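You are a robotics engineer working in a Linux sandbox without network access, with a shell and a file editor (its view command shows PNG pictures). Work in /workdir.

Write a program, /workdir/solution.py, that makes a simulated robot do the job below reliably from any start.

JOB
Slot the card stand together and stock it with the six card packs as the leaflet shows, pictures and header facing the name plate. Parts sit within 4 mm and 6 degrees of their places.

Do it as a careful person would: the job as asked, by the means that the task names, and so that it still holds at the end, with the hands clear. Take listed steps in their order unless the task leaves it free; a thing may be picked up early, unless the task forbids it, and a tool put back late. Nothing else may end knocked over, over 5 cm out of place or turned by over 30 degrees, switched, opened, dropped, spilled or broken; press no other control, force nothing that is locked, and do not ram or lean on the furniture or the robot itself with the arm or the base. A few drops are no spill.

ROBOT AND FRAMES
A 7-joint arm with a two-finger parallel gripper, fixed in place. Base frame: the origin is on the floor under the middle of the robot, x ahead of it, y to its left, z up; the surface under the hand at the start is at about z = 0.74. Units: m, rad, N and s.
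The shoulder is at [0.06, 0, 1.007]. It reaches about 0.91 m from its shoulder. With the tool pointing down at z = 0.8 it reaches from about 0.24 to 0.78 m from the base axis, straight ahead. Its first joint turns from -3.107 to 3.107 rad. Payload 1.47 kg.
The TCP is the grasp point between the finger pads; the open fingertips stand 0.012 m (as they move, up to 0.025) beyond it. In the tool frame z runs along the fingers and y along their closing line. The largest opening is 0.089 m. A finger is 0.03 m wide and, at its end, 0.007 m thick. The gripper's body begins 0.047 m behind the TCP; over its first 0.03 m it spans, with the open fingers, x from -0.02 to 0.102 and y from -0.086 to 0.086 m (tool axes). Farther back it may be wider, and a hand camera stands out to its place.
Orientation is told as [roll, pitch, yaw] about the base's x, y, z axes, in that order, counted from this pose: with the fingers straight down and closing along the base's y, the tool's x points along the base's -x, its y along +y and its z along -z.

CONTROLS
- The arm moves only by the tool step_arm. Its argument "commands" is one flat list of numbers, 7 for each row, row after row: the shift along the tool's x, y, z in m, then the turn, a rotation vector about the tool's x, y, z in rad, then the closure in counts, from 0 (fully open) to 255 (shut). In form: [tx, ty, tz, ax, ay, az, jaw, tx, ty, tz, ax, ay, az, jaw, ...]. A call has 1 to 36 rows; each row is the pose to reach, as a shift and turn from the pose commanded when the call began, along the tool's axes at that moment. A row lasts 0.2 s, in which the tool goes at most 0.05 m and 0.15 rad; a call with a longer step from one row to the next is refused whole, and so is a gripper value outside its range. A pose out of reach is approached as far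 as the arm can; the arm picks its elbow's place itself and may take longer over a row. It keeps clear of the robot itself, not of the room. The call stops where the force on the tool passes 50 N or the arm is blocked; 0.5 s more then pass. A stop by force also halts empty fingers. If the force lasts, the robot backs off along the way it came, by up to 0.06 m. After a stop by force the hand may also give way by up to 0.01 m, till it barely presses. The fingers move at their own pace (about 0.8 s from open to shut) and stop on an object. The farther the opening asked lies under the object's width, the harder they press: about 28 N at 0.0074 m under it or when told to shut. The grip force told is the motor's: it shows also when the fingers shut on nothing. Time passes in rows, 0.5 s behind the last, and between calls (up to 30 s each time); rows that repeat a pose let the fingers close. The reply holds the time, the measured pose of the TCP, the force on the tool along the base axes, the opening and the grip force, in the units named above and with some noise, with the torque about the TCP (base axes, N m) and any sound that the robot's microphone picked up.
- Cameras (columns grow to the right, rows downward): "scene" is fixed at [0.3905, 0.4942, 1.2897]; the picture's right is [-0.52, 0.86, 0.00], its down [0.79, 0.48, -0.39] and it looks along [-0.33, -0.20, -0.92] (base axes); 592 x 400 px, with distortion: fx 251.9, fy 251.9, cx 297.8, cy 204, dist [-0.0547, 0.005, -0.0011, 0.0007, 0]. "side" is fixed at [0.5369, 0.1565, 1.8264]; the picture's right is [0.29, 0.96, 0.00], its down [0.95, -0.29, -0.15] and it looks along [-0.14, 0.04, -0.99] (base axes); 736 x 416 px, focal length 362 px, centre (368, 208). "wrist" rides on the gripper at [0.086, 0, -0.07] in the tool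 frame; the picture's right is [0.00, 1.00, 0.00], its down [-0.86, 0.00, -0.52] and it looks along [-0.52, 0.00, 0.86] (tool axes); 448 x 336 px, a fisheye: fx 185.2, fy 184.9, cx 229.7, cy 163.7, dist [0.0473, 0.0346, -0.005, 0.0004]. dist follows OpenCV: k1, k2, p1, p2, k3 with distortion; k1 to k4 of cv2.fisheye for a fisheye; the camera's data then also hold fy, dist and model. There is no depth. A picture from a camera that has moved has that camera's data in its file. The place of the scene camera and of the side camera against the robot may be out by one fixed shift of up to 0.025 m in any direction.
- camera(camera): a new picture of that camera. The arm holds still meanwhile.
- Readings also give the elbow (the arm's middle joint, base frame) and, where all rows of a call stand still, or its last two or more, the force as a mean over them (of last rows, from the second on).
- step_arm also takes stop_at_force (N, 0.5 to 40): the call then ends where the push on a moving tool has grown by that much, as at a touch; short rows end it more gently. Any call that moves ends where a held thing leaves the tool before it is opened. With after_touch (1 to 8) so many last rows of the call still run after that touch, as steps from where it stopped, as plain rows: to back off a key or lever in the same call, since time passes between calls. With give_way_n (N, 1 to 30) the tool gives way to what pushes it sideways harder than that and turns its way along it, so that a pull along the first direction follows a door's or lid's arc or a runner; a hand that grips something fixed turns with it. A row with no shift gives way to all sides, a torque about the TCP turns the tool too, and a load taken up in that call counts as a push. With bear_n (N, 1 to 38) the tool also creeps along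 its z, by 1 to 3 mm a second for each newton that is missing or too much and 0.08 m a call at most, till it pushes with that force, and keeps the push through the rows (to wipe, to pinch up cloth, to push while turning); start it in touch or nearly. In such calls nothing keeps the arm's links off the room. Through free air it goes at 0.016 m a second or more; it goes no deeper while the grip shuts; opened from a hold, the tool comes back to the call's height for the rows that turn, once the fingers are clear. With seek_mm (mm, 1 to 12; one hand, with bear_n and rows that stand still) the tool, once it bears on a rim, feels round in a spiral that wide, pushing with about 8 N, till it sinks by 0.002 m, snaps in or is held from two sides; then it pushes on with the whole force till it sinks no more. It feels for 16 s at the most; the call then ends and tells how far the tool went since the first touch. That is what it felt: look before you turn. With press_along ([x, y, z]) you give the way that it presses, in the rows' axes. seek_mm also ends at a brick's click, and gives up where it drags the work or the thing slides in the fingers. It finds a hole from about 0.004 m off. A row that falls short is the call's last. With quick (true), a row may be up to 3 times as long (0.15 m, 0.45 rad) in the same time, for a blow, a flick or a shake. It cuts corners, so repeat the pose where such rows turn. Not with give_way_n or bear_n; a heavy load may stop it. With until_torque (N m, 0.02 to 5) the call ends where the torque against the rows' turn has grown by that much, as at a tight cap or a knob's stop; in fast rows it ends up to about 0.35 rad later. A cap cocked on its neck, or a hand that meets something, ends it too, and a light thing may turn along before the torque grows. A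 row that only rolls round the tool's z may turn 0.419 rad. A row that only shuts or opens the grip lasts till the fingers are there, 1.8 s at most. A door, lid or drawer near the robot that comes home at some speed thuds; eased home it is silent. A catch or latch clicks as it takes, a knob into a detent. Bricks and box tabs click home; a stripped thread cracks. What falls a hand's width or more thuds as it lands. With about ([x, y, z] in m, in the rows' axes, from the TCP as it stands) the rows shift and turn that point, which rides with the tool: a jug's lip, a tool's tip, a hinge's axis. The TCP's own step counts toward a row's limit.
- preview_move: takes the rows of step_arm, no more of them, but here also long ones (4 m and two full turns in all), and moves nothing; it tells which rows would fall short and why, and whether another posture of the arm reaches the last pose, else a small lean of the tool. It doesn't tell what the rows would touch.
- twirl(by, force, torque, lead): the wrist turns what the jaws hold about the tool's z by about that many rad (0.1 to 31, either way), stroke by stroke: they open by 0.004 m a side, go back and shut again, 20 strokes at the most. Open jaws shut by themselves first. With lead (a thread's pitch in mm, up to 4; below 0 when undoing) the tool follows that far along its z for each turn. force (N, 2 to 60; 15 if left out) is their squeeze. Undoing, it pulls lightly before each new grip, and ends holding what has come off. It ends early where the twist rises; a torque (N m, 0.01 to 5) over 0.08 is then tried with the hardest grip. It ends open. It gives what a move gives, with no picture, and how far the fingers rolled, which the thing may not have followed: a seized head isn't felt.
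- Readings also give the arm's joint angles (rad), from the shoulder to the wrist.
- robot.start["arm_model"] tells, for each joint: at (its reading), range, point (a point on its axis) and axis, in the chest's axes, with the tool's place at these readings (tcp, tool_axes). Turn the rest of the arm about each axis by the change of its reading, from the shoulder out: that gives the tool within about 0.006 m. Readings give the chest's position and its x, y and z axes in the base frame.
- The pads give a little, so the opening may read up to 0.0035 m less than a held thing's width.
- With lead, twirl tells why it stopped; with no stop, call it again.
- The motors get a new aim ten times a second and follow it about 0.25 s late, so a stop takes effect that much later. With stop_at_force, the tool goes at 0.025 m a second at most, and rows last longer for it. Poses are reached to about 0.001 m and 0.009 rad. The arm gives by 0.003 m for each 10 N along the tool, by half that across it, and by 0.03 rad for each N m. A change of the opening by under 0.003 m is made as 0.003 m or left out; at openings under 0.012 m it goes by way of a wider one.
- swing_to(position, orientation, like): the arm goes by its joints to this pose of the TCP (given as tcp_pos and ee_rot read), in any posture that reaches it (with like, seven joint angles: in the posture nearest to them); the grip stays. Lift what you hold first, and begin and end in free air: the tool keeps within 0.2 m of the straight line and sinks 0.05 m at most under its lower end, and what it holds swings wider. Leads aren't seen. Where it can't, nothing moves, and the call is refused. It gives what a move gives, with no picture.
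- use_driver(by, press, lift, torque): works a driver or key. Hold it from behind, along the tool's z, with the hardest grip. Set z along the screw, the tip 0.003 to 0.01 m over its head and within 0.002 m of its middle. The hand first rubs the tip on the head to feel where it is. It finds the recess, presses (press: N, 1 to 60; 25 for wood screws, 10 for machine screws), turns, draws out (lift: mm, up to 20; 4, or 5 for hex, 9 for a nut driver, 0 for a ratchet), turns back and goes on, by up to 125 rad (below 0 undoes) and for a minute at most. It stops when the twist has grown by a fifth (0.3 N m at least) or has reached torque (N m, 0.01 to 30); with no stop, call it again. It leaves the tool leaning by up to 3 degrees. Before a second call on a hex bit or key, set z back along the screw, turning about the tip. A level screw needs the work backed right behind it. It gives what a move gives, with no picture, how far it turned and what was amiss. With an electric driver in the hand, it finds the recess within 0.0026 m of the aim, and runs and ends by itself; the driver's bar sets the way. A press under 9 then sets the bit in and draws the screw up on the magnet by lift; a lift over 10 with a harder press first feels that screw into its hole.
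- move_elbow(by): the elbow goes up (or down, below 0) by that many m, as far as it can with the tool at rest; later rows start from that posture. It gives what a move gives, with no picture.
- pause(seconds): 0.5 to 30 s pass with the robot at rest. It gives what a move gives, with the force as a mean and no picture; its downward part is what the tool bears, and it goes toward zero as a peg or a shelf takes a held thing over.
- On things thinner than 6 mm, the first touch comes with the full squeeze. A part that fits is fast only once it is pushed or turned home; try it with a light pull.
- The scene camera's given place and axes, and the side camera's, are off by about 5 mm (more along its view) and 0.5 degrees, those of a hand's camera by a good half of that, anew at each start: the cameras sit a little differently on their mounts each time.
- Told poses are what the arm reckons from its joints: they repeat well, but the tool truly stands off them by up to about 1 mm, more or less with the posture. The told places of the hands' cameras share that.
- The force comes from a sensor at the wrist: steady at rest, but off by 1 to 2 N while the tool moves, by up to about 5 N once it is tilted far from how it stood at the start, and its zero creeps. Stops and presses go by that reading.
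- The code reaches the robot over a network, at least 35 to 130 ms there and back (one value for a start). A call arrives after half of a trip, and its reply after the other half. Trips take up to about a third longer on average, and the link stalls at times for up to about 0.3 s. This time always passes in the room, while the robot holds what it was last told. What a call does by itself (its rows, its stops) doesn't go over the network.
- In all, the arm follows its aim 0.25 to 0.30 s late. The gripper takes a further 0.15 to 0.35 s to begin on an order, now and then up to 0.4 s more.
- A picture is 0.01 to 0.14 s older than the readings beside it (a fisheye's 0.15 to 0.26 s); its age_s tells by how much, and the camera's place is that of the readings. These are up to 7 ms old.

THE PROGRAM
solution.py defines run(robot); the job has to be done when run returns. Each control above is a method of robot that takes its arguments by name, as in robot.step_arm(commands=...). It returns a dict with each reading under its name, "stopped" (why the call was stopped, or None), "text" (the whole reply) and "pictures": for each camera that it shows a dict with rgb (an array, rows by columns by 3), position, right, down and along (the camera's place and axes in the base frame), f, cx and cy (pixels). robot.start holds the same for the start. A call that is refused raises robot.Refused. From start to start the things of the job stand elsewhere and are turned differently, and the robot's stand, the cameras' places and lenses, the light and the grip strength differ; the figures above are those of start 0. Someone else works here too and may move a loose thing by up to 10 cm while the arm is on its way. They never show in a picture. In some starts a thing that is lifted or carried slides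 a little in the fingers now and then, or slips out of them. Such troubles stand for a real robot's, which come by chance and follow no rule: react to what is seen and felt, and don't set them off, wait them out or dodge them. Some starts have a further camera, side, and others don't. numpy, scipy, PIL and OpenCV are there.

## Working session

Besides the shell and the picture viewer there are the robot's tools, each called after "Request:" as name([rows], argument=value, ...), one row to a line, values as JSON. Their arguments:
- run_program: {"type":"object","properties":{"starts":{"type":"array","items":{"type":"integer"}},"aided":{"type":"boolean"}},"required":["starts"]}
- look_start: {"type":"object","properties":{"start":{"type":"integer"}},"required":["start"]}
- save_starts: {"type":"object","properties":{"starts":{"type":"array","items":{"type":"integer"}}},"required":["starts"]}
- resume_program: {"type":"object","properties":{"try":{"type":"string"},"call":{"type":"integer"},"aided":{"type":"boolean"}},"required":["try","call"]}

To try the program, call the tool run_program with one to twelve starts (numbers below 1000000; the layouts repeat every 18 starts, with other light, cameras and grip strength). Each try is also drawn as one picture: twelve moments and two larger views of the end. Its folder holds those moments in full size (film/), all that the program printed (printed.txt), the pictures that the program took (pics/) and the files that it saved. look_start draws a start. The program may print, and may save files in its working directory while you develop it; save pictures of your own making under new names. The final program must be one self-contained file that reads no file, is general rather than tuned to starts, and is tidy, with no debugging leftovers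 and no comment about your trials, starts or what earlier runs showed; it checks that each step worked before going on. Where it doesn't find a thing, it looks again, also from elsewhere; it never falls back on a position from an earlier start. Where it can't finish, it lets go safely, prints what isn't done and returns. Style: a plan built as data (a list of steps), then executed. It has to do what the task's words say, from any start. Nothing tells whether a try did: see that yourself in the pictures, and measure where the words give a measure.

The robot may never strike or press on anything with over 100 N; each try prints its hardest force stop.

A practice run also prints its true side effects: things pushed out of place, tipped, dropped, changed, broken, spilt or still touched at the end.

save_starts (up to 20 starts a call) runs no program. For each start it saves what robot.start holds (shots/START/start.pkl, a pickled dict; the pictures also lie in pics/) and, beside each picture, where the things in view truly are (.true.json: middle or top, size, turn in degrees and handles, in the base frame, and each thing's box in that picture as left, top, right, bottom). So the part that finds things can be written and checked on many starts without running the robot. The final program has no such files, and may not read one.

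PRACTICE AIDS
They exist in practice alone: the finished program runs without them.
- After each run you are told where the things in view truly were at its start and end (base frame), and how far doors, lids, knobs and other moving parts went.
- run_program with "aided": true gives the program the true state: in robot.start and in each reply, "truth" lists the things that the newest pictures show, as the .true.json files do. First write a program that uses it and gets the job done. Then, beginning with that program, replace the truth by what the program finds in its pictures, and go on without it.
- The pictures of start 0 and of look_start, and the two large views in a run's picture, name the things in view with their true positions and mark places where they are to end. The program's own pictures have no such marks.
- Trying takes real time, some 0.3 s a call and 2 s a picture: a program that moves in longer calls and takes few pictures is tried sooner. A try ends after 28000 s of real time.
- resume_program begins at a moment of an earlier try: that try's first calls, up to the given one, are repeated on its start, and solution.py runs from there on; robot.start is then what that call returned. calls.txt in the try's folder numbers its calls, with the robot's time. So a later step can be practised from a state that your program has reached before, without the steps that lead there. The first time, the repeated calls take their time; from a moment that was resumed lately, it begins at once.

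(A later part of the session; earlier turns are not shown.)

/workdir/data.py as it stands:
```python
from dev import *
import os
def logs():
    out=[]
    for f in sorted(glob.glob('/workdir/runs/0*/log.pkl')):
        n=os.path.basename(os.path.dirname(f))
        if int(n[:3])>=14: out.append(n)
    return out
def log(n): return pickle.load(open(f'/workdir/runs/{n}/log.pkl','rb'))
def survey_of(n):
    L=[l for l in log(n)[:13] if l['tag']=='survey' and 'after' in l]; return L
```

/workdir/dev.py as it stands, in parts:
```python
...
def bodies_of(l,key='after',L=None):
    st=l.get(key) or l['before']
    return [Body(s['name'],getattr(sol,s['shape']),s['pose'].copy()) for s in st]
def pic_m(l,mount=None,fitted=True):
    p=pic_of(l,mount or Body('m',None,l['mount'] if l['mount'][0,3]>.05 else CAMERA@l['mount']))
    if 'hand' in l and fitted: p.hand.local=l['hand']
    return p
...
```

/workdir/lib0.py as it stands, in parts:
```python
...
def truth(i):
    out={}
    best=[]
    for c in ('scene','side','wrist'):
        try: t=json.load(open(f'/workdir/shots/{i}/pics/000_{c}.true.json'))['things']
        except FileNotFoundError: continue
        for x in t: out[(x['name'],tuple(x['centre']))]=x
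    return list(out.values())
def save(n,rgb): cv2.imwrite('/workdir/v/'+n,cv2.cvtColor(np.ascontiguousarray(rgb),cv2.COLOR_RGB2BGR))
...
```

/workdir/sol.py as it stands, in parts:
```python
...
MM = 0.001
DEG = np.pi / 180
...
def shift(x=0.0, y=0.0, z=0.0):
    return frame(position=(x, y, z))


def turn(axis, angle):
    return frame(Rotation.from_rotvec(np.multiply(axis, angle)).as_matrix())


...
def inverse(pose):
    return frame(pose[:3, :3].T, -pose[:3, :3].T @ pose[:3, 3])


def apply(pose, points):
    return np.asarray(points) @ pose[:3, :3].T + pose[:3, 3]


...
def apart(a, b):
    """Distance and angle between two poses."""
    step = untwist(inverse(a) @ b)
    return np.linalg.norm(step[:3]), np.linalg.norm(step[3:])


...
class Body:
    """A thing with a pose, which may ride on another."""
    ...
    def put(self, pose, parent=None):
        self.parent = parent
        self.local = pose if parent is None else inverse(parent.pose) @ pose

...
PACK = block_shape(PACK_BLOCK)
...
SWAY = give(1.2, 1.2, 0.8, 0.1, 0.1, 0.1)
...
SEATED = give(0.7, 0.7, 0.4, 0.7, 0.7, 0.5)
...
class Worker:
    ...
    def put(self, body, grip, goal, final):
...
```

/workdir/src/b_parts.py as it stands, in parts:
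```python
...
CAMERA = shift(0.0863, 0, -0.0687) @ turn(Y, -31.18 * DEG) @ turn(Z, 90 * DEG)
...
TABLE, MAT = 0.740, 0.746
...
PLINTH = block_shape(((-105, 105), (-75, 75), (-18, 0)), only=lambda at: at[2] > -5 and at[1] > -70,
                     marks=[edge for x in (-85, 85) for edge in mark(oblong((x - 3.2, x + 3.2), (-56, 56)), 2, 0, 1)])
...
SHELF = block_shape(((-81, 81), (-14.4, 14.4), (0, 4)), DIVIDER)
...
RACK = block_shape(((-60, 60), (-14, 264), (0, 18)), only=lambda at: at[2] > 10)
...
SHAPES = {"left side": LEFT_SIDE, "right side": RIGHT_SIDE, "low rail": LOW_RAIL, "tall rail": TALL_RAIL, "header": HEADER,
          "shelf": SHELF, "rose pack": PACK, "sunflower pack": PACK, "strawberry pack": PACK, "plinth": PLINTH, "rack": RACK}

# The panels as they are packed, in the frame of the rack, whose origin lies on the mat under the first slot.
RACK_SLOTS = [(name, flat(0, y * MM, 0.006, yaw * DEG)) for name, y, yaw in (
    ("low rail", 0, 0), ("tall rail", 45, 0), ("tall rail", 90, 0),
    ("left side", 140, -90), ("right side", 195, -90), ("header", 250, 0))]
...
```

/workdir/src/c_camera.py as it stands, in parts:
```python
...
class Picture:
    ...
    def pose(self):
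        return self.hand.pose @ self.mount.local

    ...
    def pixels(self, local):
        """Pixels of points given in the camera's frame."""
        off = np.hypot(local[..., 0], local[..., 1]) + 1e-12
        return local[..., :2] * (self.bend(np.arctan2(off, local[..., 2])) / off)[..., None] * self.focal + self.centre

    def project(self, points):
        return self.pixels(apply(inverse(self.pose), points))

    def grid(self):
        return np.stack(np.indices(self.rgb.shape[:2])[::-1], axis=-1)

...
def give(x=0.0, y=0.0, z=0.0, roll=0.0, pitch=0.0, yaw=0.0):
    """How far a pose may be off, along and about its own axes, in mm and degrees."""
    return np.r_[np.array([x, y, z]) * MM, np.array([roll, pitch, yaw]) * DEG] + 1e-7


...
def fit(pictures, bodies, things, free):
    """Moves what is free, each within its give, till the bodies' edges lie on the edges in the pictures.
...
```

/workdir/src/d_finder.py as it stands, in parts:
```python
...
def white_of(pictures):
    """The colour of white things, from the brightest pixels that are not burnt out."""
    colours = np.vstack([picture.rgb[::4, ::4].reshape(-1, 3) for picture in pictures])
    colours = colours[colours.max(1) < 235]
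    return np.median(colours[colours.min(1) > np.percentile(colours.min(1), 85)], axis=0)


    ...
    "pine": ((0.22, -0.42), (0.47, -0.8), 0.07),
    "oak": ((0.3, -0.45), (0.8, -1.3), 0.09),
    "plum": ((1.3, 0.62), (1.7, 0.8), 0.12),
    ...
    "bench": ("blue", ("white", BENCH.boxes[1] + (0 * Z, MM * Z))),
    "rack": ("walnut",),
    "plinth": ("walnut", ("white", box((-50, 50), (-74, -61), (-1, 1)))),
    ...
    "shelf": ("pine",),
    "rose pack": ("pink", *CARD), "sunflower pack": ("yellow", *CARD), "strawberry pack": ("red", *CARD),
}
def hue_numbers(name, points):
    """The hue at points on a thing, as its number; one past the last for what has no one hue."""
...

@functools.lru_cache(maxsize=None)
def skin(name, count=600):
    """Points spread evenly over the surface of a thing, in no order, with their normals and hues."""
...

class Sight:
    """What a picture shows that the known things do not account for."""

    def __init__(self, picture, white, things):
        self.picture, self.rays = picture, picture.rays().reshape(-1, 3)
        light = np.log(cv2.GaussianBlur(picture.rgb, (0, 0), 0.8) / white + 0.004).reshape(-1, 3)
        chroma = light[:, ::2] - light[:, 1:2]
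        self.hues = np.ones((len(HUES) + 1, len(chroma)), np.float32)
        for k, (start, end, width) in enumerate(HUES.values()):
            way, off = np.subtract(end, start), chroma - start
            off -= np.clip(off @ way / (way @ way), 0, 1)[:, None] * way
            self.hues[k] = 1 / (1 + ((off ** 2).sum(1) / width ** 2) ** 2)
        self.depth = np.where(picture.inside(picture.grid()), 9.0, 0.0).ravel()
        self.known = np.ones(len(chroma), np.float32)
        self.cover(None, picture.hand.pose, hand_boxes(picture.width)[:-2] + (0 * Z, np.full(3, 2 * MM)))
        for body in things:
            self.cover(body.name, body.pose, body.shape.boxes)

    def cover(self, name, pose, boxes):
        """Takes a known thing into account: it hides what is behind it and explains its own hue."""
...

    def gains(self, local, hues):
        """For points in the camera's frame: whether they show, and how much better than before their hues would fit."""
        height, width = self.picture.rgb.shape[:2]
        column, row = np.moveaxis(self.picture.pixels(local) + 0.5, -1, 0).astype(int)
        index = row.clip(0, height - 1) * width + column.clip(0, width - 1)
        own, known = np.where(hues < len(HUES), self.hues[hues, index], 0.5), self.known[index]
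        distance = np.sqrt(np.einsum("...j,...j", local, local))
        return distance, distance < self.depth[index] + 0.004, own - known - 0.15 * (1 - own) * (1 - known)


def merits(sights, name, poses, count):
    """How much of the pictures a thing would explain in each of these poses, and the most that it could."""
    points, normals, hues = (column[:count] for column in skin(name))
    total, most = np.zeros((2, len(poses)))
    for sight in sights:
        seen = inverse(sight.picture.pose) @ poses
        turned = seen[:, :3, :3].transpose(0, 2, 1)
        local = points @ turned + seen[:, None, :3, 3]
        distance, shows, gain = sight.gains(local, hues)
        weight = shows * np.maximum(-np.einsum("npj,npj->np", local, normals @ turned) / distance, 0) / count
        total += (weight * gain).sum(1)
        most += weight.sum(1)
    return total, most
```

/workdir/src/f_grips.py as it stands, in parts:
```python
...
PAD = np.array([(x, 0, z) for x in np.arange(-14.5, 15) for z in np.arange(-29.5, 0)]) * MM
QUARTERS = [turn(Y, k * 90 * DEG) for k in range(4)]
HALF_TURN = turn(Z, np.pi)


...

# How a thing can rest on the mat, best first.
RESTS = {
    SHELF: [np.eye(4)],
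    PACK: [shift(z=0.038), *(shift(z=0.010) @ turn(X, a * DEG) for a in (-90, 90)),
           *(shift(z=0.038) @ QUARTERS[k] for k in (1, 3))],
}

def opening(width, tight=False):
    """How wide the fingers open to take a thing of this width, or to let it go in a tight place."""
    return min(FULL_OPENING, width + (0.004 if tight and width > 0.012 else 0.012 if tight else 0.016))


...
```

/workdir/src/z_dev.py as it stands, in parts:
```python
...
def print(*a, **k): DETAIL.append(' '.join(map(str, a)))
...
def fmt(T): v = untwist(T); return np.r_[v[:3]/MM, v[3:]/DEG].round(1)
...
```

View /workdir/v/s.png

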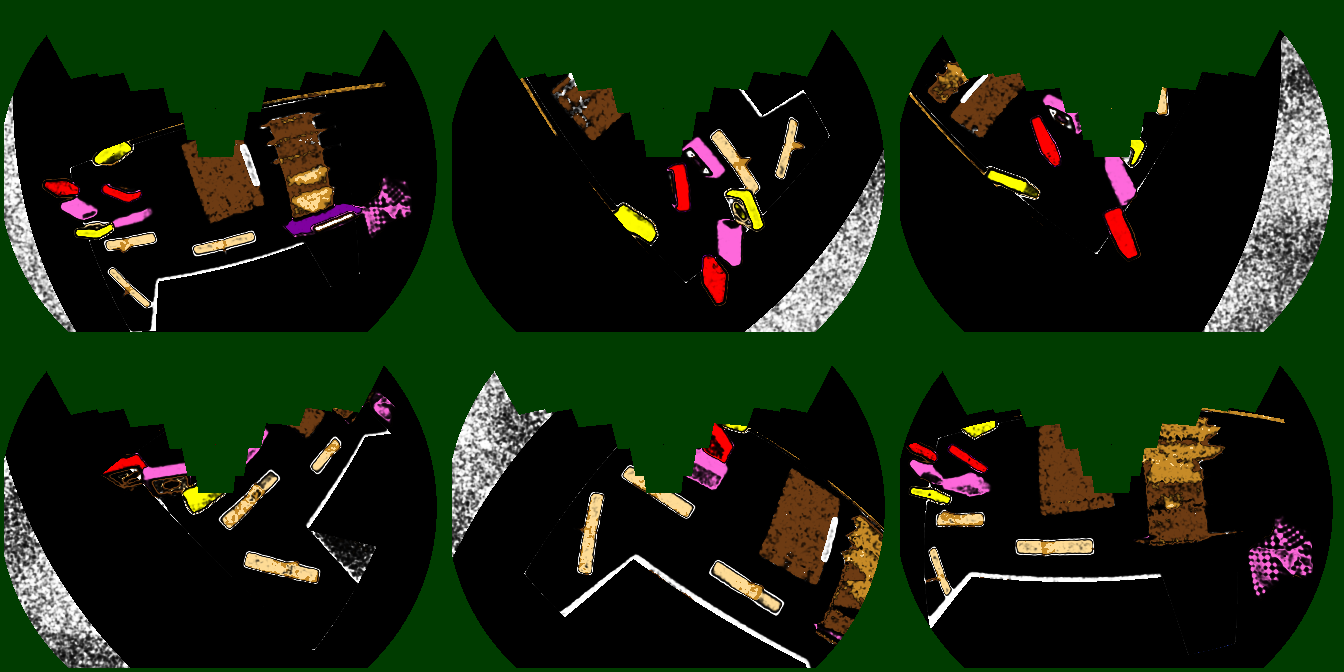

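```bash
cd /workdir && python3 - <<'E'
s=open('/workdir/src/d_finder.py').read()
s=s.replace('"oak": ((0.3, -0.45), (0.8, -1.3), 0.09),','"oak": ((0.26, -0.2), (0.8, -1.2), 0.15),').replace('"rack": ("walnut",),','"rack": ("oak",),')
a=s.index("@functools.lru_cache(maxsize=None)\ndef skin"); b=s.index("class Sight")
s=s[:a]+'''def skin(family):
    """Points spread evenly over a thing and what rides on it, in no order, with their normals and hues."""
    rows = []
    for body in family:
        boxes, seat = body.shape.boxes, inverse(family[0].pose) @ body.pose
        areas = np.cumsum(np.repeat(4 * np.prod(boxes[:, 1], axis=1, keepdims=True) / boxes[:, 1], 2))
        ranks = np.linspace(0, 1, int(areas[-1] / (4 * MM) ** 2))
        steps = np.outer(np.arange(len(ranks)) + 0.5, 1.1673039782614 ** -np.arange(1.0, 5)) % 1
        faces = np.searchsorted(areas, steps[:, 3] * areas[-1])
        normals = np.eye(3)[faces // 2 % 3] * (faces % 2 * 2 - 1)[:, None]
        points = boxes[faces // 6, 0] + boxes[faces // 6, 1] * np.where(normals == 0, 2 * steps[:, :3] - 1, normals)
        bare = ~(np.abs((points + 0.1 * MM * normals)[:, None] - boxes[:, 0]) < boxes[:, 1]).all(2).any(1)
        rows.append(np.column_stack([apply(seat, points), normals @ seat[:3, :3].T, hue_numbers(body.name, points), ranks])[bare])
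    rows = np.vstack(rows)
    rows = rows[np.argsort(rows[:, 7])]
    return rows[:, :3], rows[:, 3:6], rows[:, 6].astype(int)


'''+s[b:]
a=s.index("def merits(")
s=s[:a]+'''class Hunt:
    """The search for one thing, with what rides on it, in what the pictures leave unexplained."""

    def __init__(self, sights, family):
        self.sights, self.body = sights, family[0]
        self.points, self.normals, self.hues = skin(family)
        self.middle = (self.points.min(0) + self.points.max(0)) / 2
        self.random = np.random.default_rng(0)

    def merits(self, poses, count):
        """How much of the pictures the thing would explain in each pose, and the most that it could."""
        total, most = np.zeros((2, len(poses)))
        for sight in self.sights:
            seen = inverse(sight.picture.pose) @ poses
            turned = seen[:, :3, :3].transpose(0, 2, 1)
            local = self.points[:count] @ turned + seen[:, None, :3, 3]
            distance, shows, gain = sight.gains(local, self.hues[:count])
            facing = -np.einsum("npj,npj->np", local, self.normals[:count] @ turned) / distance
            weight = shows * facing.clip(0) / count
            total, most = total + (weight * gain).sum(1), most + weight.sum(1)
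        return total, most

    def seeds(self, bench, count):
        """Random poses through the places that show the thing's hue from all sides; most of them at rest."""
        space = apply(bench, np.mgrid[-0.55:0.6:0.009, -0.31:0.34:0.009, 0.002:0.2:0.012].reshape(3, -1).T)
        votes = np.zeros(len(space))
        for sight in self.sights:
            _, shows, gain = sight.gains(apply(inverse(sight.picture.pose), space), np.bincount(self.hues).argmax())
            votes += shows * np.where(gain < 0, 2 * gain, gain)
        chances = (votes - 0.3 * votes.max()).clip(1e-9)
        places = space[self.random.choice(len(space), count, p=chances / chances.sum())]
        poses = np.tile(np.eye(4), (count, 1, 1))
        rests = np.array(RESTS.get(self.body.shape, [np.eye(4)]))
        resting = np.arange(count) < count * (0.6 if self.body.shape not in FIXTURES else 1)
        yaws = Rotation.from_rotvec(np.outer(self.random.uniform(0, 2 * np.pi, count), Z)).as_matrix()
        tumbles = Rotation.from_quat(self.random.normal(size=(count, 4))).as_matrix()
        poses[:, :3, :3] = np.where(resting[:, None, None], yaws @ self.random.choice(rests)[:3, :3], tumbles)
        poses[resting, :3, :3] = yaws[resting] @ self.random.choice(rests, count)[resting, :3, :3]
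        poses[:, :3, 3] = places - np.einsum("nij,nj->ni", poses[:, :3, :3], self.random.choice(self.points, count))
        floor = MAT - (poses[:, 2, :3] @ self.points[:200].T).min(1)
        poses[:, 2, 3] = np.where(resting, floor, np.maximum(floor - 0.006, poses[:, 2, 3]))
        return poses

    def climb(self, poses, sizes, count, keep):
        """Improves each pose by random moves of these sizes, and keeps the best, best first."""
        freedom = np.array([1, 1, 0, 0, 0, 10] if self.body.shape in FIXTURES else [1, 1, 0.5, 14, 14, 18])
        for size in sizes:
            steps = size * freedom * self.random.normal(size=(len(poses), 24, 6)) * (self.random.random((len(poses), 24, 6)) < 0.6)
            steps[:, 0] = 0
            tries = np.repeat(poses[:, None], 24, axis=1)
            tries[..., :3, :3] = Rotation.from_rotvec(steps[..., 3:].reshape(-1, 3)).as_matrix().reshape(-1, 24, 3, 3) @ tries[..., :3, :3]
            tries[..., :3, 3] += steps[..., :3] + (poses[:, None] - tries)[..., :3, :3] @ self.middle
            merits = self.merits(tries.reshape(-1, 4, 4), count)[0].reshape(-1, 24)
            poses = tries[np.arange(len(poses)), merits.argmax(1)]
        return poses[np.argsort(-merits.max(1))[:keep]]

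    def likeliest(self, bench):
        """A few different poses that fit the hues well."""
        poses = self.seeds(bench, 5000)
        poses = poses[np.argsort(-self.merits(poses, 50)[0])[:48]]
        poses = self.climb(poses, np.geomspace(0.02, 0.006, 6), 70, 4)
        axes = [Z] if self.body.shape in FIXTURES else [X, Y, Z]
        flips = [np.eye(4)] + [shift(*self.middle) @ turn(axis, np.pi) @ shift(*-self.middle) for axis in axes]
        poses = self.climb((poses[:, None] @ np.array(flips)).reshape(-1, 4, 4), np.geomspace(0.008, 0.003, 5), 150, 6)
        return self.climb(poses, np.geomspace(0.003, 0.001, 5), 400, 6)
'''
open('/workdir/src/d_finder.py','w').write(s)
s=open('/workdir/src/f_grips.py').read()
a=s.index("# How a thing can rest"); b=s.index("def opening")
rests=s[a:b]
open('/workdir/src/f_grips.py','w').write(s[:a].rstrip('\n')+'\n\n\n'+s[b:])
s=open('/workdir/src/b_parts.py').read()
s=s.replace("# The panels as they are packed","FIXTURES = PLINTH, RACK\n\n"+rests.rstrip('\n')+"\n\n# The panels as they are packed")
open('/workdir/src/b_parts.py','w').write(s)
E
cat > t16.py <<'E'
from data import *
import time
def sym_err(b,pose):
    flips=[np.eye(4)] if b.shape in FIXTURES else [np.eye(4),HALF_TURN] if b.shape is SHELF else QUARTERS
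    return min((apart(b.pose@f,pose) for f in flips),key=lambda e:e[0]+.03*e[1])
for n in sys.argv[1:]:
    L=survey_of(n)[:7]; P=[pic_m(l,Body('m',None,CAMERA),fitted=False) for l in L]; B=bodies_of(L[0]); white=white_of(P)
    S=[Sight(p,white,B[:2]) for p in P]
    rack=Body('rack',RACK,np.eye(4)); fam=[rack]+[Body(m,SHAPES[m],p,rack) for m,p in RACK_SLOTS]
    print(n)
    for name in ['rack','plinth']+['rose pack','sunflower pack','strawberry pack']*2+['shelf']*3:
        t=time.time(); f=fam if name=='rack' else [Body(name,SHAPES[name],np.eye(4))]
        h=Hunt(S,f); C=h.likeliest(B[0].pose); a,m=h.merits(C,600)
        E=[min((sym_err(b,c) for b in B if b.name==name)) for c in C]
        print(' ',name,' '.join(f'{x:.2f}:{e[0]*1000:.0f}/{e[1]/DEG:.0f}' for x,e in zip(a,E)),f'q{a[0]/m[0]:.2f} {time.time()-t:.1f}s')
        f[0].put(C[0])
        for s in S:
            for b in f: s.cover(b.name,b.pose,b.shape.boxes)
E
python3 t16.py 017_start10 017_start16 015_start2
```

```text
Traceback (most recent call last):
  File "/workdir/t16.py", line 1, in <module>
    from data import *
  File "/workdir/data.py", line 1, in <module>
    from dev import *
  File "/workdir/dev.py", line 4, in <module>
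    from sol import *
  File "/workdir/sol.py", line 267, in <module>
    PACK: [shift(z=0.038), *(shift(z=0.010) @ turn(X, a * DEG) for a in (-90, 90)),
          ^^^^^^^^^^^^^^^^^^^^^^^^^^^^^^^^^^^^^^^^^^^^^^^^^^^^^^^^^^^^^^^^^^^^^^^^^
  File "/workdir/sol.py", line 268, in <genexpr>
    *(shift(z=0.038) @ QUARTERS[k] for k in (1, 3))],
                       ^^^^^^^^
NameError: name 'QUARTERS' is not defined
```

```bash
cd /workdir && python3 - <<'E'
s=open('/workdir/src/f_grips.py').read()
l='''QUARTERS = [turn(Y, k * 90 * DEG) for k in range(4)]
HALF_TURN = turn(Z, np.pi)
'''
open('/workdir/src/f_grips.py','w').write(s.replace(l,''))
s=open('/workdir/src/b_parts.py').read()
open('/workdir/src/b_parts.py','w').write(s.replace("FIXTURES = PLINTH, RACK\n","FIXTURES = PLINTH, RACK\n"+l))
E
python3 t16.py 017_start10 017_start16 015_start2
```

```text
017_start10
  rack 0.56:4/1 0.56:4/0 0.55:11/2 0.43:243/179 0.42:230/180 0.43:105/87 q0.76 0.9s
  plinth 1.07:3/0 1.07:4/0 1.07:3/0 1.07:3/0 0.96:7/179 0.94:12/177 q0.73 0.8s
  rose pack 0.57:706/113 0.57:693/82 0.56:701/116 0.55:703/122 0.54:705/109 0.55:715/103 q0.46 0.8s
  sunflower pack 0.34:20/6 0.34:15/3 0.33:23/8 0.32:9/24 0.32:17/25 0.24:20/35 q0.48 0.9s
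  strawberry pack 0.46:8/13 0.45:5/11 0.45:5/17 0.43:12/10 0.43:16/17 0.42:19/18 q0.53 1.0s
  rose pack 0.61:2/5 0.61:4/6 0.60:4/2 0.60:1/2 0.59:3/10 0.58:1/7 q0.63 0.8s
  sunflower pack 0.35:4/6 0.35:10/5 0.33:4/14 0.33:1/4 0.32:10/9 0.31:4/12 q0.50 0.9s
  strawberry pack 0.35:7/9 0.35:10/2 0.35:3/6 0.34:3/176 0.34:4/3 0.34:10/172 q0.53 0.9s
  shelf 1.05:5/2 1.04:4/2 1.04:4/4 1.04:4/5 1.03:5/3 1.01:7/12 q0.67 0.9s
  shelf 0.99:2/7 0.98:2/2 1.00:3/7 0.98:3/3 0.98:3/2 0.99:2/15 q0.61 0.8s
  shelf 0.83:6/3 0.83:4/4 0.82:7/3 0.82:7/3 0.80:4/12 0.81:7/5 q0.63 0.9s
017_start16
  rack 0.57:9/2 0.57:10/2 0.56:13/2 0.57:9/2 0.43:236/180 0.43:236/180 q0.73 0.8s
  plinth 1.51:3/0 1.51:4/1 1.50:5/1 1.48:7/0 1.39:6/180 1.40:4/179 q0.82 0.8s
  rose pack 0.48:778/79 0.49:774/88 0.45:782/76 0.46:776/74 0.41:760/71 0.39:758/81 q0.37 0.7s
  sunflower pack 0.28:12/11 0.28:6/9 0.27:10/10 0.27:9/10 0.27:8/10 0.26:11/12 q0.37 0.8s
  strawberry pack 0.98:16/171 0.98:13/166 0.98:12/165 0.98:12/164 0.98:16/171 0.96:12/166 q0.81 0.8s
  rose pack 0.23:25/51 0.19:8/92 0.20:9/87 0.17:14/106 0.16:34/112 0.13:28/91 q0.26 0.8s
  sunflower pack 0.25:23/11 0.24:23/12 0.20:17/30 0.20:13/35 0.19:16/179 0.19:23/173 q0.52 0.8s
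  strawberry pack 0.20:7/8 0.19:8/11 0.14:6/173 0.11:26/111 0.10:27/94 0.07:22/81 q0.44 0.8s
  shelf 1.24:7/6 1.24:6/5 1.24:5/8 1.22:6/6 1.24:6/7 1.21:6/3 q0.73 0.9s
  shelf 1.25:5/2 1.25:6/3 1.23:7/1 1.24:7/1 1.22:7/2 1.20:9/2 q0.73 0.9s
  shelf 1.09:6/2 1.08:7/2 1.05:8/2 1.08:6/4 1.07:7/3 1.07:6/5 q0.68 0.8s
015_start2
  rack 0.63:2/0 0.63:2/0 0.59:10/0 0.49:16/9 0.48:233/180 0.47:240/180 q0.76 0.8s
  plinth 1.25:5/0 1.25:5/0 1.25:6/1 1.25:6/0 1.14:11/178 1.15:9/178 q0.74 0.8s
  rose pack 0.58:688/100 0.54:681/102 0.52:677/121 0.52:692/96 0.51:696/103 0.51:688/132 q0.49 0.9s
  sunflower pack 0.47:12/4 0.47:10/3 0.46:13/3 0.46:16/6 0.46:18/6 0.40:9/177 q0.47 0.9s
  strawberry pack 0.62:9/5 0.62:9/12 0.61:7/10 0.61:10/10 0.61:9/12 0.60:10/13 q0.60 0.8s
  rose pack 0.50:10/5 0.50:9/5 0.50:6/7 0.49:6/10 0.46:9/13 0.46:6/10 q0.74 0.9s
  sunflower pack 0.24:13/178 0.24:16/175 0.24:13/179 0.23:15/174 0.23:12/176 0.23:14/173 q0.35 0.9s
  strawberry pack 0.20:18/21 0.18:14/15 0.20:17/29 0.16:17/32 0.14:36/19 0.12:13/26 q0.19 0.8s
  shelf 1.26:6/3 1.26:6/1 1.27:7/3 1.24:9/1 1.24:8/4 1.20:7/11 q0.69 0.9s
  shelf 1.09:6/1 1.08:6/1 1.08:6/2 1.09:6/1 1.05:8/3 1.07:5/5 q0.66 0.9s
  shelf 0.75:6/3 0.75:5/2 0.75:6/3 0.72:8/6 0.72:4/6 0.67:14/11 q0.59 0.9s
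```

```bash
cd /workdir && cat > t17.py <<'E'
from data import *
n=sys.argv[1]
L=survey_of(n)[:7]; P=[pic_m(l) for l in L]; B=bodies_of(L[0]); white=white_of(P)
S=[Sight(p,white,B[:2]) for p in P]
col=np.array([(40,60,160),(255,255,255),(110,60,20),(255,220,150),(200,140,40),(128,0,160),(255,105,220),(255,255,0),(255,0,0)])
ims=[]
c=np.mean([b.pose[:3,3] for b in B if b.shape is PACK],0)
for s in S[1:5]:
    p=s.picture; g=s.hues[:-1]; im=(col[g.argmax(0)]*g.max(0)[:,None]); im[s.depth<.15]=(0,60,0)
    u,v=np.clip(p.project(c),(80,80),(368,256)).astype(int); cr=lambda a:cv2.resize(a[v-80:v+80,u-80:u+80].astype(np.uint8),None,fx=2.2,fy=2.2,interpolation=cv2.INTER_NEAREST)[::-1,::-1]
    ims.append(np.vstack([cr(np.clip(p.rgb/white,0,1)**.45*255),cr(im.reshape(336,448,3))]))
save('s.png',grid(ims,4))
for b in B[2:]:
    if b.shape is PACK:
        a,m=Hunt(S,[b]).merits(np.array([b.pose,b.pose@HALF_TURN]),600); print(b.name,a.round(2),m[0].round(2))
E
python3 t17.py 017_start16
```

```text
strawberry pack [0.29 0.23] 0.52
strawberry pack [0.34 0.82] 1.2
sunflower pack [0.23 0.14] 0.67
sunflower pack [0.2  0.18] 0.41
rose pack [0.24 0.22] 0.42
rose pack [ 0.11 -0.29] 1.52
```

View /workdir/v/s.png

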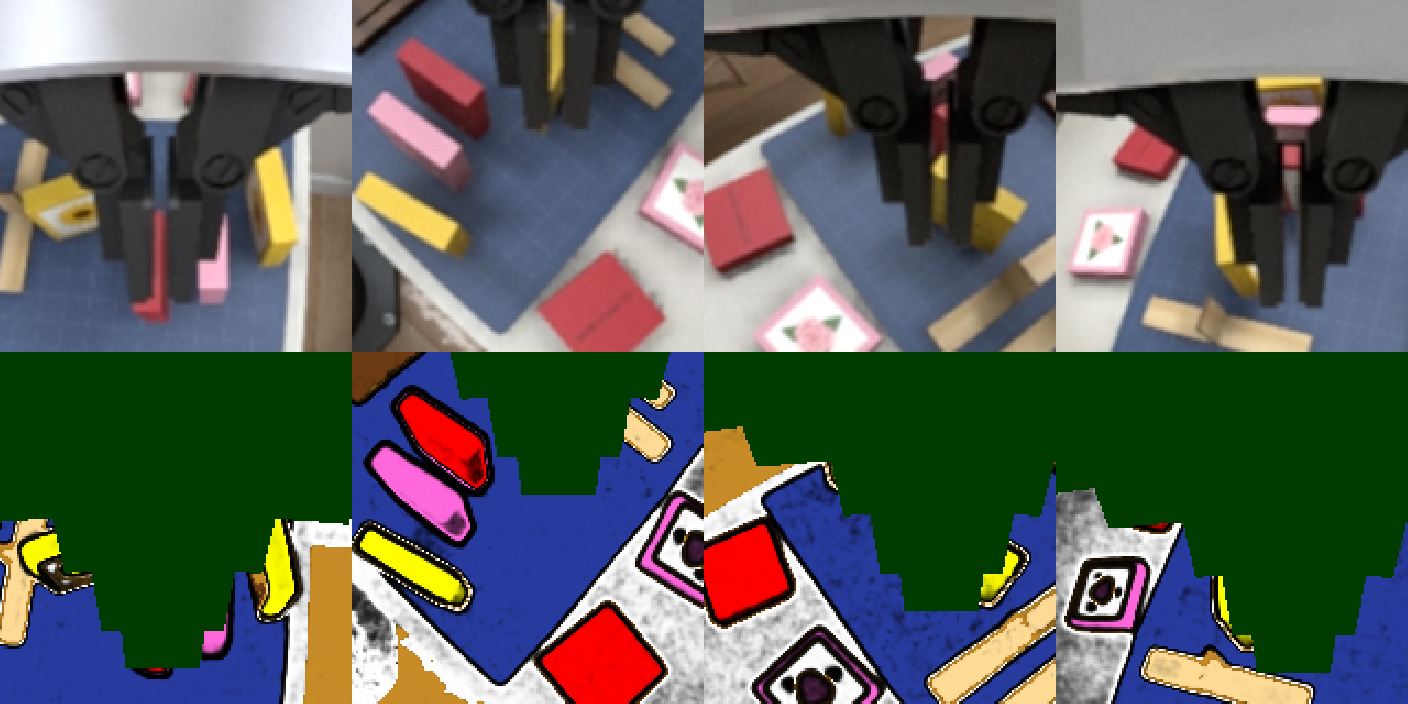

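```bash
cd /workdir && python3 - <<'E'
s=open('/workdir/src/d_finder.py').read()
a=s.index("    def gains(self")
s=s[:a]+'''    def gains(self, local, hues):
        """For points in the camera's frame: their distance, whether they show, and how much better their hues would fit."""
        height, width = self.picture.rgb.shape[:2]
        column, row = np.moveaxis(self.picture.pixels(local) + 0.5, -1, 0).astype(int)
        index = row.clip(0, height - 1) * width + column.clip(0, width - 1)
        own, known, distance = self.hues[hues, index], self.known[index], np.sqrt(np.einsum("...j,...j", local, local))
        return distance, distance < self.depth[index] + 0.004, own - known + (1 - own) * (1 - known) * self.vague[index]


class Hunt:
    """The search for one thing, with what rides on it, in what the pictures leave unexplained.

    With level it is taken to rest flat on the bench, else it may lie in any way.
    """

    def __init__(self, sights, family, level):
        self.sights, self.shape, self.level = sights, family[0].shape, level
        self.points, self.normals, self.hues = skin(family)
        self.middle = (self.points.min(0) + self.points.max(0)) / 2
        self.random = np.random.default_rng(len(sights))

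    def merits(self, poses, count):
        """How much of the pictures the thing would explain in each pose."""
        total = np.zeros(len(poses))
        for sight in self.sights:
            seen = inverse(sight.picture.pose) @ poses
            turned = seen[:, :3, :3].transpose(0, 2, 1)
            local = self.points[:count] @ turned + seen[:, None, :3, 3]
            distance, shows, gain = sight.gains(local, self.hues[:count])
            facing = -np.einsum("npj,npj->np", local, self.normals[:count] @ turned) / distance
            total += (shows * facing.clip(0) * gain).mean(1)
        return total

    def grounded(self, poses):
        floor = MAT - 0.002 - (poses[..., 2, :3] @ self.points[:300].T).min(-1)
        poses[..., 2, 3] = floor if self.level else np.maximum(floor - 0.005, poses[..., 2, 3])
        return poses

    def seeds(self, bench, count):
        """Random poses through the places that show the thing's hue from all sides."""
        space = apply(bench, np.mgrid[-0.4:0.6:0.009, -0.31:0.34:0.009, 0.002:0.1 if self.level else 0.2:0.012].reshape(3, -1).T)
        votes = np.zeros(len(space))
        for sight in self.sights:
            _, shows, gain = sight.gains(apply(inverse(sight.picture.pose), space), np.bincount(self.hues).argmax())
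            votes += shows * np.where(gain < 0, 2 * gain, gain)
        chances = (votes - 0.3 * votes.max()).clip(1e-9)
        poses = np.tile(np.eye(4), (count, 1, 1))
        if self.level:
            yaws = Rotation.from_rotvec(np.outer(self.random.uniform(0, 2 * np.pi, count), Z)).as_matrix()
            poses[:, :3, :3] = yaws @ self.random.choice(RESTS.get(self.shape, [np.eye(4)]), count)[:, :3, :3]
        else:
            poses[:, :3, :3] = Rotation.from_quat(self.random.normal(size=(count, 4))).as_matrix()
        through = np.einsum("nij,nj->ni", poses[:, :3, :3], self.random.choice(self.points, count))
        poses[:, :3, 3] = self.random.choice(space, count, p=chances / chances.sum()) - through
        return self.grounded(poses)

    def climb(self, poses, sizes, count):
        """Improves each pose by random moves of these sizes."""
        freedom, tries = (1, 1, 0, 0, 0, 18) if self.level else (1, 1, 1, 18, 18, 18), 16 if self.level else 32
        for size in sizes:
            steps = size * self.random.normal(size=(len(poses), tries, 6)) * freedom
            steps *= self.random.random(steps.shape) < 0.7 * (np.arange(tries) > 0)[:, None]
            moved = np.repeat(poses[:, None], tries, axis=1)
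            moved[..., :3, :3] = Rotation.from_rotvec(steps[..., 3:].reshape(-1, 3)).as_matrix().reshape(-1, tries, 3, 3) @ moved[..., :3, :3]
            moved[..., :3, 3] += steps[..., :3] + (poses[:, None] - moved)[..., :3, :3] @ self.middle
            merits = self.merits(self.grounded(moved).reshape(-1, 4, 4), count).reshape(-1, tries)
            poses = moved[np.arange(len(poses)), merits.argmax(1)]
        return poses

    def best(self, poses, count, keep):
        """The best of these poses, leaving out those that are much like a better one."""
        kept = []
        for pose in poses[np.argsort(-self.merits(poses, count))]:
            if all(np.abs(apply(pose - other, self.points[:20])).max() > 0.012 for other in kept):
                kept.append(pose)
            if len(kept) == keep:
                break
        return np.array(kept)

    def likeliest(self, bench):
        """A few different poses that fit the hues well."""
        poses = self.best(self.seeds(bench, 4000 if self.level else 9000), 60, 40)
        poses = self.best(self.climb(poses, np.geomspace(0.02, 0.006, 6), 80), 300, 4)
        flips = [shift(*self.middle) @ turn(axis, np.pi) @ shift(*-self.middle) for axis in (0 * Z, Z, X, Y)]
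        poses = (poses[:, None] @ np.array(flips[:2 if self.shape in FIXTURES else 4])).reshape(-1, 4, 4)
        poses = self.best(self.climb(poses, np.geomspace(0.008, 0.003, 5), 160), 600, 8)
        return self.best(self.climb(poses, np.geomspace(0.004, 0.001, 5), 400), 1000, 5)


def slack(body, along, across):
    """The give of a thing that rests on a level face, along that face and across it, in mm and degrees alike."""
    up = np.abs(body.pose[2, :3])
    return give(*(along + (across - along) * up), *(across + (along - across) * up))


def find(sights, family, things, bench):
    """Looks for a thing in the pictures and puts it where it is. Gives the share of its edges that were seen there."""
    body, pictures, found = family[0], [sight.picture for sight in sights], []
    for level in (True, False)[:1 if body.shape in FIXTURES else 2]:
        hunt = Hunt(sights, family, level)
        for pose in hunt.likeliest(bench):
            body.put(pose)
            for size in (4, 1.5):
                shares = fit(pictures, family, things + family, {body: slack(body, size, size / 2 if level else size)})
            hits, count = np.sum([(hits, hits / max(share, 0.01)) for share, hits in shares.values()], axis=0)
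            share = hits / (count + 10)
            found.append((share * hunt.merits(body.pose[None], 1500)[0], share, len(found), body.pose))
        if max(found)[1] > 0.8:
            break
    body.put(max(found)[3])
    body.found = found
    return max(found)[1]
'''
s=s.replace('''        self.depth = np.where(''','''        self.vague = 0.3 - 0.6 * self.hues[2:-1].max(0)
        self.depth = np.where(''')
open('/workdir/src/d_finder.py','w').write(s)
E
cat > t16.py <<'E'
from data import *
import time
def sym_err(b,pose):
    flips=[np.eye(4)] if b.shape in FIXTURES else [np.eye(4),HALF_TURN] if b.shape is SHELF else QUARTERS
    return min((apart(b.pose@f,pose) for f in flips),key=lambda e:e[0]+.03*e[1])
for n in sys.argv[1:]:
    mount=Body('m',None,CAMERA)
    L=survey_of(n)[:7]; P=[pic_m(l,mount,fitted=False) for l in L]; B=bodies_of(L[0]); white=white_of(P)
    things=B[:2]; S=[Sight(p,white,things) for p in P]
    rack=Body('rack',RACK,np.eye(4)); fam=[rack]+[Body(m,SHAPES[m],p,rack) for m,p in RACK_SLOTS]
    print(n)
    for name in ['rack','plinth']+['sunflower pack','strawberry pack','rose pack']*2+['shelf']*3:
        t=time.time(); f=fam if name=='rack' else [Body(name,SHAPES[name],np.eye(4))]
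        q=find(S,f,things,B[0].pose); C=sorted(f[0].found,key=lambda c:-c[0])[:4]
        E=[min((sym_err(b,c[3]) for b in B if b.name==name)) for c in C]
        print(' ',name[:6],' '.join(f'{c[0]:.2f},{c[1]:.2f}:{e[0]*1000:.0f}/{e[1]/DEG:.0f}' for c,e in zip(C,E)),f'n{len(f[0].found)} {time.time()-t:.0f}s')
        things+=f
        if name=='plinth':
            free={mount:give(2,2,2,.4,.4,.4),**{p.hand:SWAY*.6 for p in P}}; free.update({b:SEATED if b.parent else slack(b,2,2) for b in things[2:]})
            fit(P,things[2:],things,free); S=[Sight(p,white,things) for p in P]; print('   mount',fmt(inverse(L[0]['mount'])@mount.local))
        for s in S:
            for b in f: s.cover(b.name,b.pose,b.shape.boxes)
E
python3 t16.py 017_start10 017_start16 > /tmp/a.txt & python3 t16.py 015_start2 015_start8 > /tmp/b.txt; wait; cat /tmp/a.txt /tmp/b.txt
```

```text
017_start10
  rack 0.43,0.76:4/1 0.27,0.60:89/86 0.24,0.57:250/180 0.21,0.60:228/102 n5 5s
  plinth 0.90,0.78:3/3 0.87,0.80:4/180 n2 1s
   mount [ 0.22 -0.38  1.16 -0.02 -0.02 -0.15]
  sunflo 0.39,0.89:1/0 0.38,0.89:1/0 0.38,0.89:1/0 0.38,0.89:1/0 n5 2s
  strawb 0.47,0.85:4/13 0.47,0.86:4/13 0.46,0.85:4/13 0.46,0.85:4/13 n5 2s
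  rose p 0.66,0.94:1/1 0.66,0.94:1/1 0.66,0.94:1/1 0.66,0.95:1/1 n5 2s
  sunflo 0.37,0.92:2/1 0.37,0.91:2/1 0.37,0.91:2/1 0.36,0.91:2/1 n5 2s
  strawb 0.41,0.85:2/1 0.40,0.84:2/1 0.39,0.85:2/1 0.39,0.85:2/1 n5 2s
  rose p 0.59,0.93:2/0 0.59,0.93:2/0 0.59,0.94:2/0 0.58,0.93:2/0 n5 2s
  shelf 0.98,0.92:1/0 0.96,0.92:1/0 0.96,0.92:1/0 0.95,0.92:1/0 n5 2s
  shelf 0.96,0.93:1/0 0.95,0.92:1/0 0.78,0.94:1/0 0.78,0.94:1/0 n5 2s
  shelf 0.79,0.94:1/0 0.79,0.94:1/0 0.12,0.58:50/179 0.10,0.58:50/179 n5 2s
017_start16
  rack 0.46,0.75:5/0 0.23,0.55:255/180 0.23,0.55:255/180 n3 4s
  plinth 1.06,0.69:6/180 1.01,0.63:6/1 n2 1s
   mount [ 0.   -1.19  2.71  0.1  -0.01  0.23]
  sunflo 0.37,0.91:2/1 0.36,0.91:2/1 0.36,0.91:2/0 0.35,0.91:2/0 n5 2s
  strawb 0.81,0.87:3/179 0.81,0.86:3/179 0.80,0.86:3/179 0.78,0.85:3/179 n5 2s
  rose p 0.35,0.56:766/104 0.35,0.54:754/108 0.34,0.60:760/90 0.33,0.54:756/75 n10 4s
  sunflo 0.23,0.89:3/0 0.23,0.88:3/1 0.19,0.88:3/179 0.18,0.87:3/179 n5 2s
  strawb 0.34,0.90:3/1 0.34,0.91:3/1 0.34,0.92:3/1 0.34,0.90:3/1 n5 2s
  rose p 0.52,0.89:4/1 0.51,0.89:4/1 0.51,0.88:4/1 0.51,0.90:4/1 n5 1s
  shelf 1.18,0.94:2/0 1.17,0.92:2/0 1.17,0.94:2/0 1.15,0.92:2/0 n5 1s
  shelf 1.17,0.93:2/0 1.17,0.94:2/0 1.07,0.95:3/1 1.06,0.95:3/1 n5 1s
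  shelf 1.07,0.95:3/0 1.06,0.95:3/0 0.02,0.46:55/180 0.01,0.46:53/179 n4 1s
015_start2
  rack 0.53,0.80:8/0 0.29,0.62:256/179 n2 3s
  plinth 1.39,0.97:7/1 1.28,0.95:7/180 n2 1s
   mount [-0.03 -1.12  5.37  0.11 -0.05  0.3 ]
  sunflo 0.63,0.92:5/1 0.62,0.92:5/1 0.62,0.92:5/1 0.62,0.92:5/1 n5 2s
  strawb 0.66,0.92:5/0 0.66,0.93:5/0 0.66,0.92:5/0 0.65,0.92:5/0 n5 2s
  rose p 0.52,0.93:5/0 0.52,0.93:5/0 0.52,0.92:5/0 0.52,0.92:5/0 n5 2s
  sunflo 0.30,0.93:5/180 0.29,0.93:5/180 0.28,0.92:5/0 0.28,0.93:5/0 n5 2s
  strawb 0.45,0.92:5/1 0.45,0.91:5/1 0.43,0.92:5/1 0.40,0.91:5/1 n5 2s
  rose p 0.50,0.93:5/0 0.50,0.93:5/0 0.50,0.94:5/0 0.48,0.94:5/0 n5 2s
  shelf 1.31,0.95:5/1 1.28,0.95:5/1 1.05,0.94:4/1 1.04,0.94:4/1 n5 2s
  shelf 1.05,0.94:4/1 1.04,0.94:4/1 -0.06,0.49:54/179 -0.06,0.51:54/179 n5 2s
  shelf 0.77,0.96:4/0 0.76,0.96:4/0 0.56,0.95:5/1 0.44,0.77:32/2 n5 2s
015_start8
  rack 0.39,0.71:3/1 0.24,0.66:251/180 0.24,0.66:251/180 n3 3s
  plinth 0.71,0.89:3/180 0.70,0.83:2/2 n2 1s
   mount [ 0.33 -0.72  1.48 -0.04 -0.06 -0.12]
  sunflo 0.40,0.94:1/0 0.40,0.94:1/0 0.39,0.94:1/0 0.36,0.86:2/0 n5 2s
  strawb 1.00,0.94:4/175 0.99,0.93:4/175 0.99,0.93:4/175 0.99,0.93:4/175 n5 2s
  rose p 0.47,0.94:2/0 0.47,0.94:2/0 0.46,0.94:2/0 0.46,0.94:2/0 n5 2s
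  sunflo 0.36,0.87:2/0 0.36,0.86:2/0 0.36,0.86:2/0 0.35,0.85:2/0 n5 2s
  strawb 0.77,0.96:2/0 0.76,0.96:2/0 0.76,0.97:2/0 0.76,0.96:2/0 n5 2s
  rose p 0.45,0.93:2/0 0.45,0.94:2/0 0.44,0.94:2/0 0.44,0.94:2/0 n5 2s
  shelf 1.24,0.93:2/0 1.19,0.92:2/0 1.08,0.95:1/0 1.06,0.95:1/0 n5 2s
  shelf 1.08,0.95:1/0 1.06,0.95:1/0 0.78,0.95:1/0 0.78,0.95:1/0 n5 2s
  shelf 0.78,0.95:1/0 0.78,0.95:1/0 0.15,0.68:54/178 0.14,0.64:50/178 n5 2s
```

```bash
cd /workdir && cat t14.py; python3 t14.py; python3 - <<'E'
from dev import *
for i in range(18):
    T=truth(i)
    print(i,[(t['name'][:6],t['tilt'],round(t['yaw'])) for t in T if 'pack' in t['name'] and abs(t['tilt'])>1])
print([t for t in truth(8) if 'pack' in t['name']][0])
E
```

```text
from data import *
acc={}; lab={'plinth':[],'header':[]}
g=np.arange(-38,38.1,1)*MM; P=np.stack(np.broadcast_arrays(g[None,:],np.full((1,1),-.0102),-g[:,None]),-1)
for n in logs():
    L=log(n); white=white_of([pic_m(l) for l in survey_of(n)])
    for l in L:
        if 'after' not in l: continue
        p=pic_m(l); B=bodies_of(l); eye=p.pose[:3,3]
        def seen(b,Q,nrm):
            W=apply(b.pose,Q); px=p.project(W); ok=p.inside(px)&~hidden(eye,W,p.hand.pose,hand_boxes(p.width)[:-2],.002)&(unit(eye-W)@b.pose[:3,:3]@nrm>.35)
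            for o in B:
                if o is not b: ok&=~hidden(eye,W,o.pose,o.shape.boxes,.001)
            return px,ok
        if l['tag']=='survey':
            for b in B:
                if b.name in lab:
                    Q=np.array([(x,-.0675,.001) if b.name=='plinth' else (x,-.003,.101+s*.008) for x in np.linspace(-.045,.045,10) for s in(-1,1)]); px,ok=seen(b,Q,Z if b.name=='plinth' else -Y)
                    if ok.any(): lab[b.name].append(sample(cv2.blur(p.rgb,(3,3)),px[None,ok])[0]/white)
        elif l['tag'] in('pick','after') and B[l['index']].shape is PACK and not n.endswith(('t16','t8')):
            b=B[l['index']]; px,ok=seen(b,P.reshape(-1,3),-Y)
            if ok.mean()>.9:
                im=sample(p.rgb,px.reshape(77,77,2)).min(-1); acc.setdefault(b.name,[]).append(im/np.percentile(im[9:-9,9:-9],75))
for k,v in lab.items():
    v=np.log(np.vstack(v)+.004); print(k,np.percentile(v[:,0]-v[:,1],(10,50,90)),np.percentile(v[:,2]-v[:,1],(10,50,90)))
ims=[]
for k,v in acc.items():
    m=np.median(v,0); ink=1-cv2.GaussianBlur(m,(0,0),1.0).clip(0,1); rots=[np.rot90(ink,q) for q in ((1,3) if 'sun' in k else (1,2,3))]
    d=ink-np.max(rots,0); d[:9]=d[-9:]=0; d[:,:9]=d[:,-9:]=0; e=d.copy(); spots=[]
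    for _ in range(6):
        y,x=np.unravel_index(e.argmax(),e.shape); spots.append((int(x-38),int(38-y),round(float(e[y,x]),2))); cv2.circle(e,(int(x),int(y)),6,0,-1)
    print(k,len(v),spots,'frame',np.percentile([np.median(i[30:46,2:5]) for i in v],(0,50,100)))
    ims+=[cv2.resize((np.clip(a,0,1)*255).astype(np.uint8),None,fx=4,fy=4)[...,None].repeat(3,2) for a in (m,d*1.5)]
save('s.png',grid(ims,6))
plinth [0.023 0.049 0.071] [-0.153 -0.123 -0.093]
header [0.103 0.179 0.249] [-0.136 -0.098 -0.06 ]
rose pack 10 [(-1, -21, 0.88), (-2, -27, 0.62), (17, 12, 0.59), (-17, 10, 0.55), (3, -16, 0.53), (4, -29, 0.41)] frame [0.293 0.429 0.812]
sunflower pack 8 [(0, 24, 0.55), (1, -29, 0.48), (10, -28, 0.42), (-8, 21, 0.41), (9, 22, 0.37), (-9, -28, 0.35)] frame [0.041 0.059 0.091]
strawberry pack 4 [(-18, -15, 0.61), (2, -28, 0.56), (9, -28, 0.51), (-4, -27, 0.48), (16, -28, 0.4), (19, -1, 0.38)] frame [0.03  0.051 3.543]
0 []
1 []
2 [('strawb', 90, -157)]
3 []
4 []
5 []
6 []
7 []
8 [('strawb', 93, 75)]
9 []
10 [('strawb', 8, 102)]
11 []
12 []
13 []
14 []
15 []
16 [('strawb', 90, -10), ('rose c', 90, -172)]
17 []
{'name': 'strawberry card pack', 'centre': [0.804, -0.071, 0.784], 'size': [0.076, 0.02, 0.076], 'yaw': 42.0, 'tilt': 0, 'foot_top_z': [0.746, 0.822], 'box': [261, 228, 286, 262]}
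```

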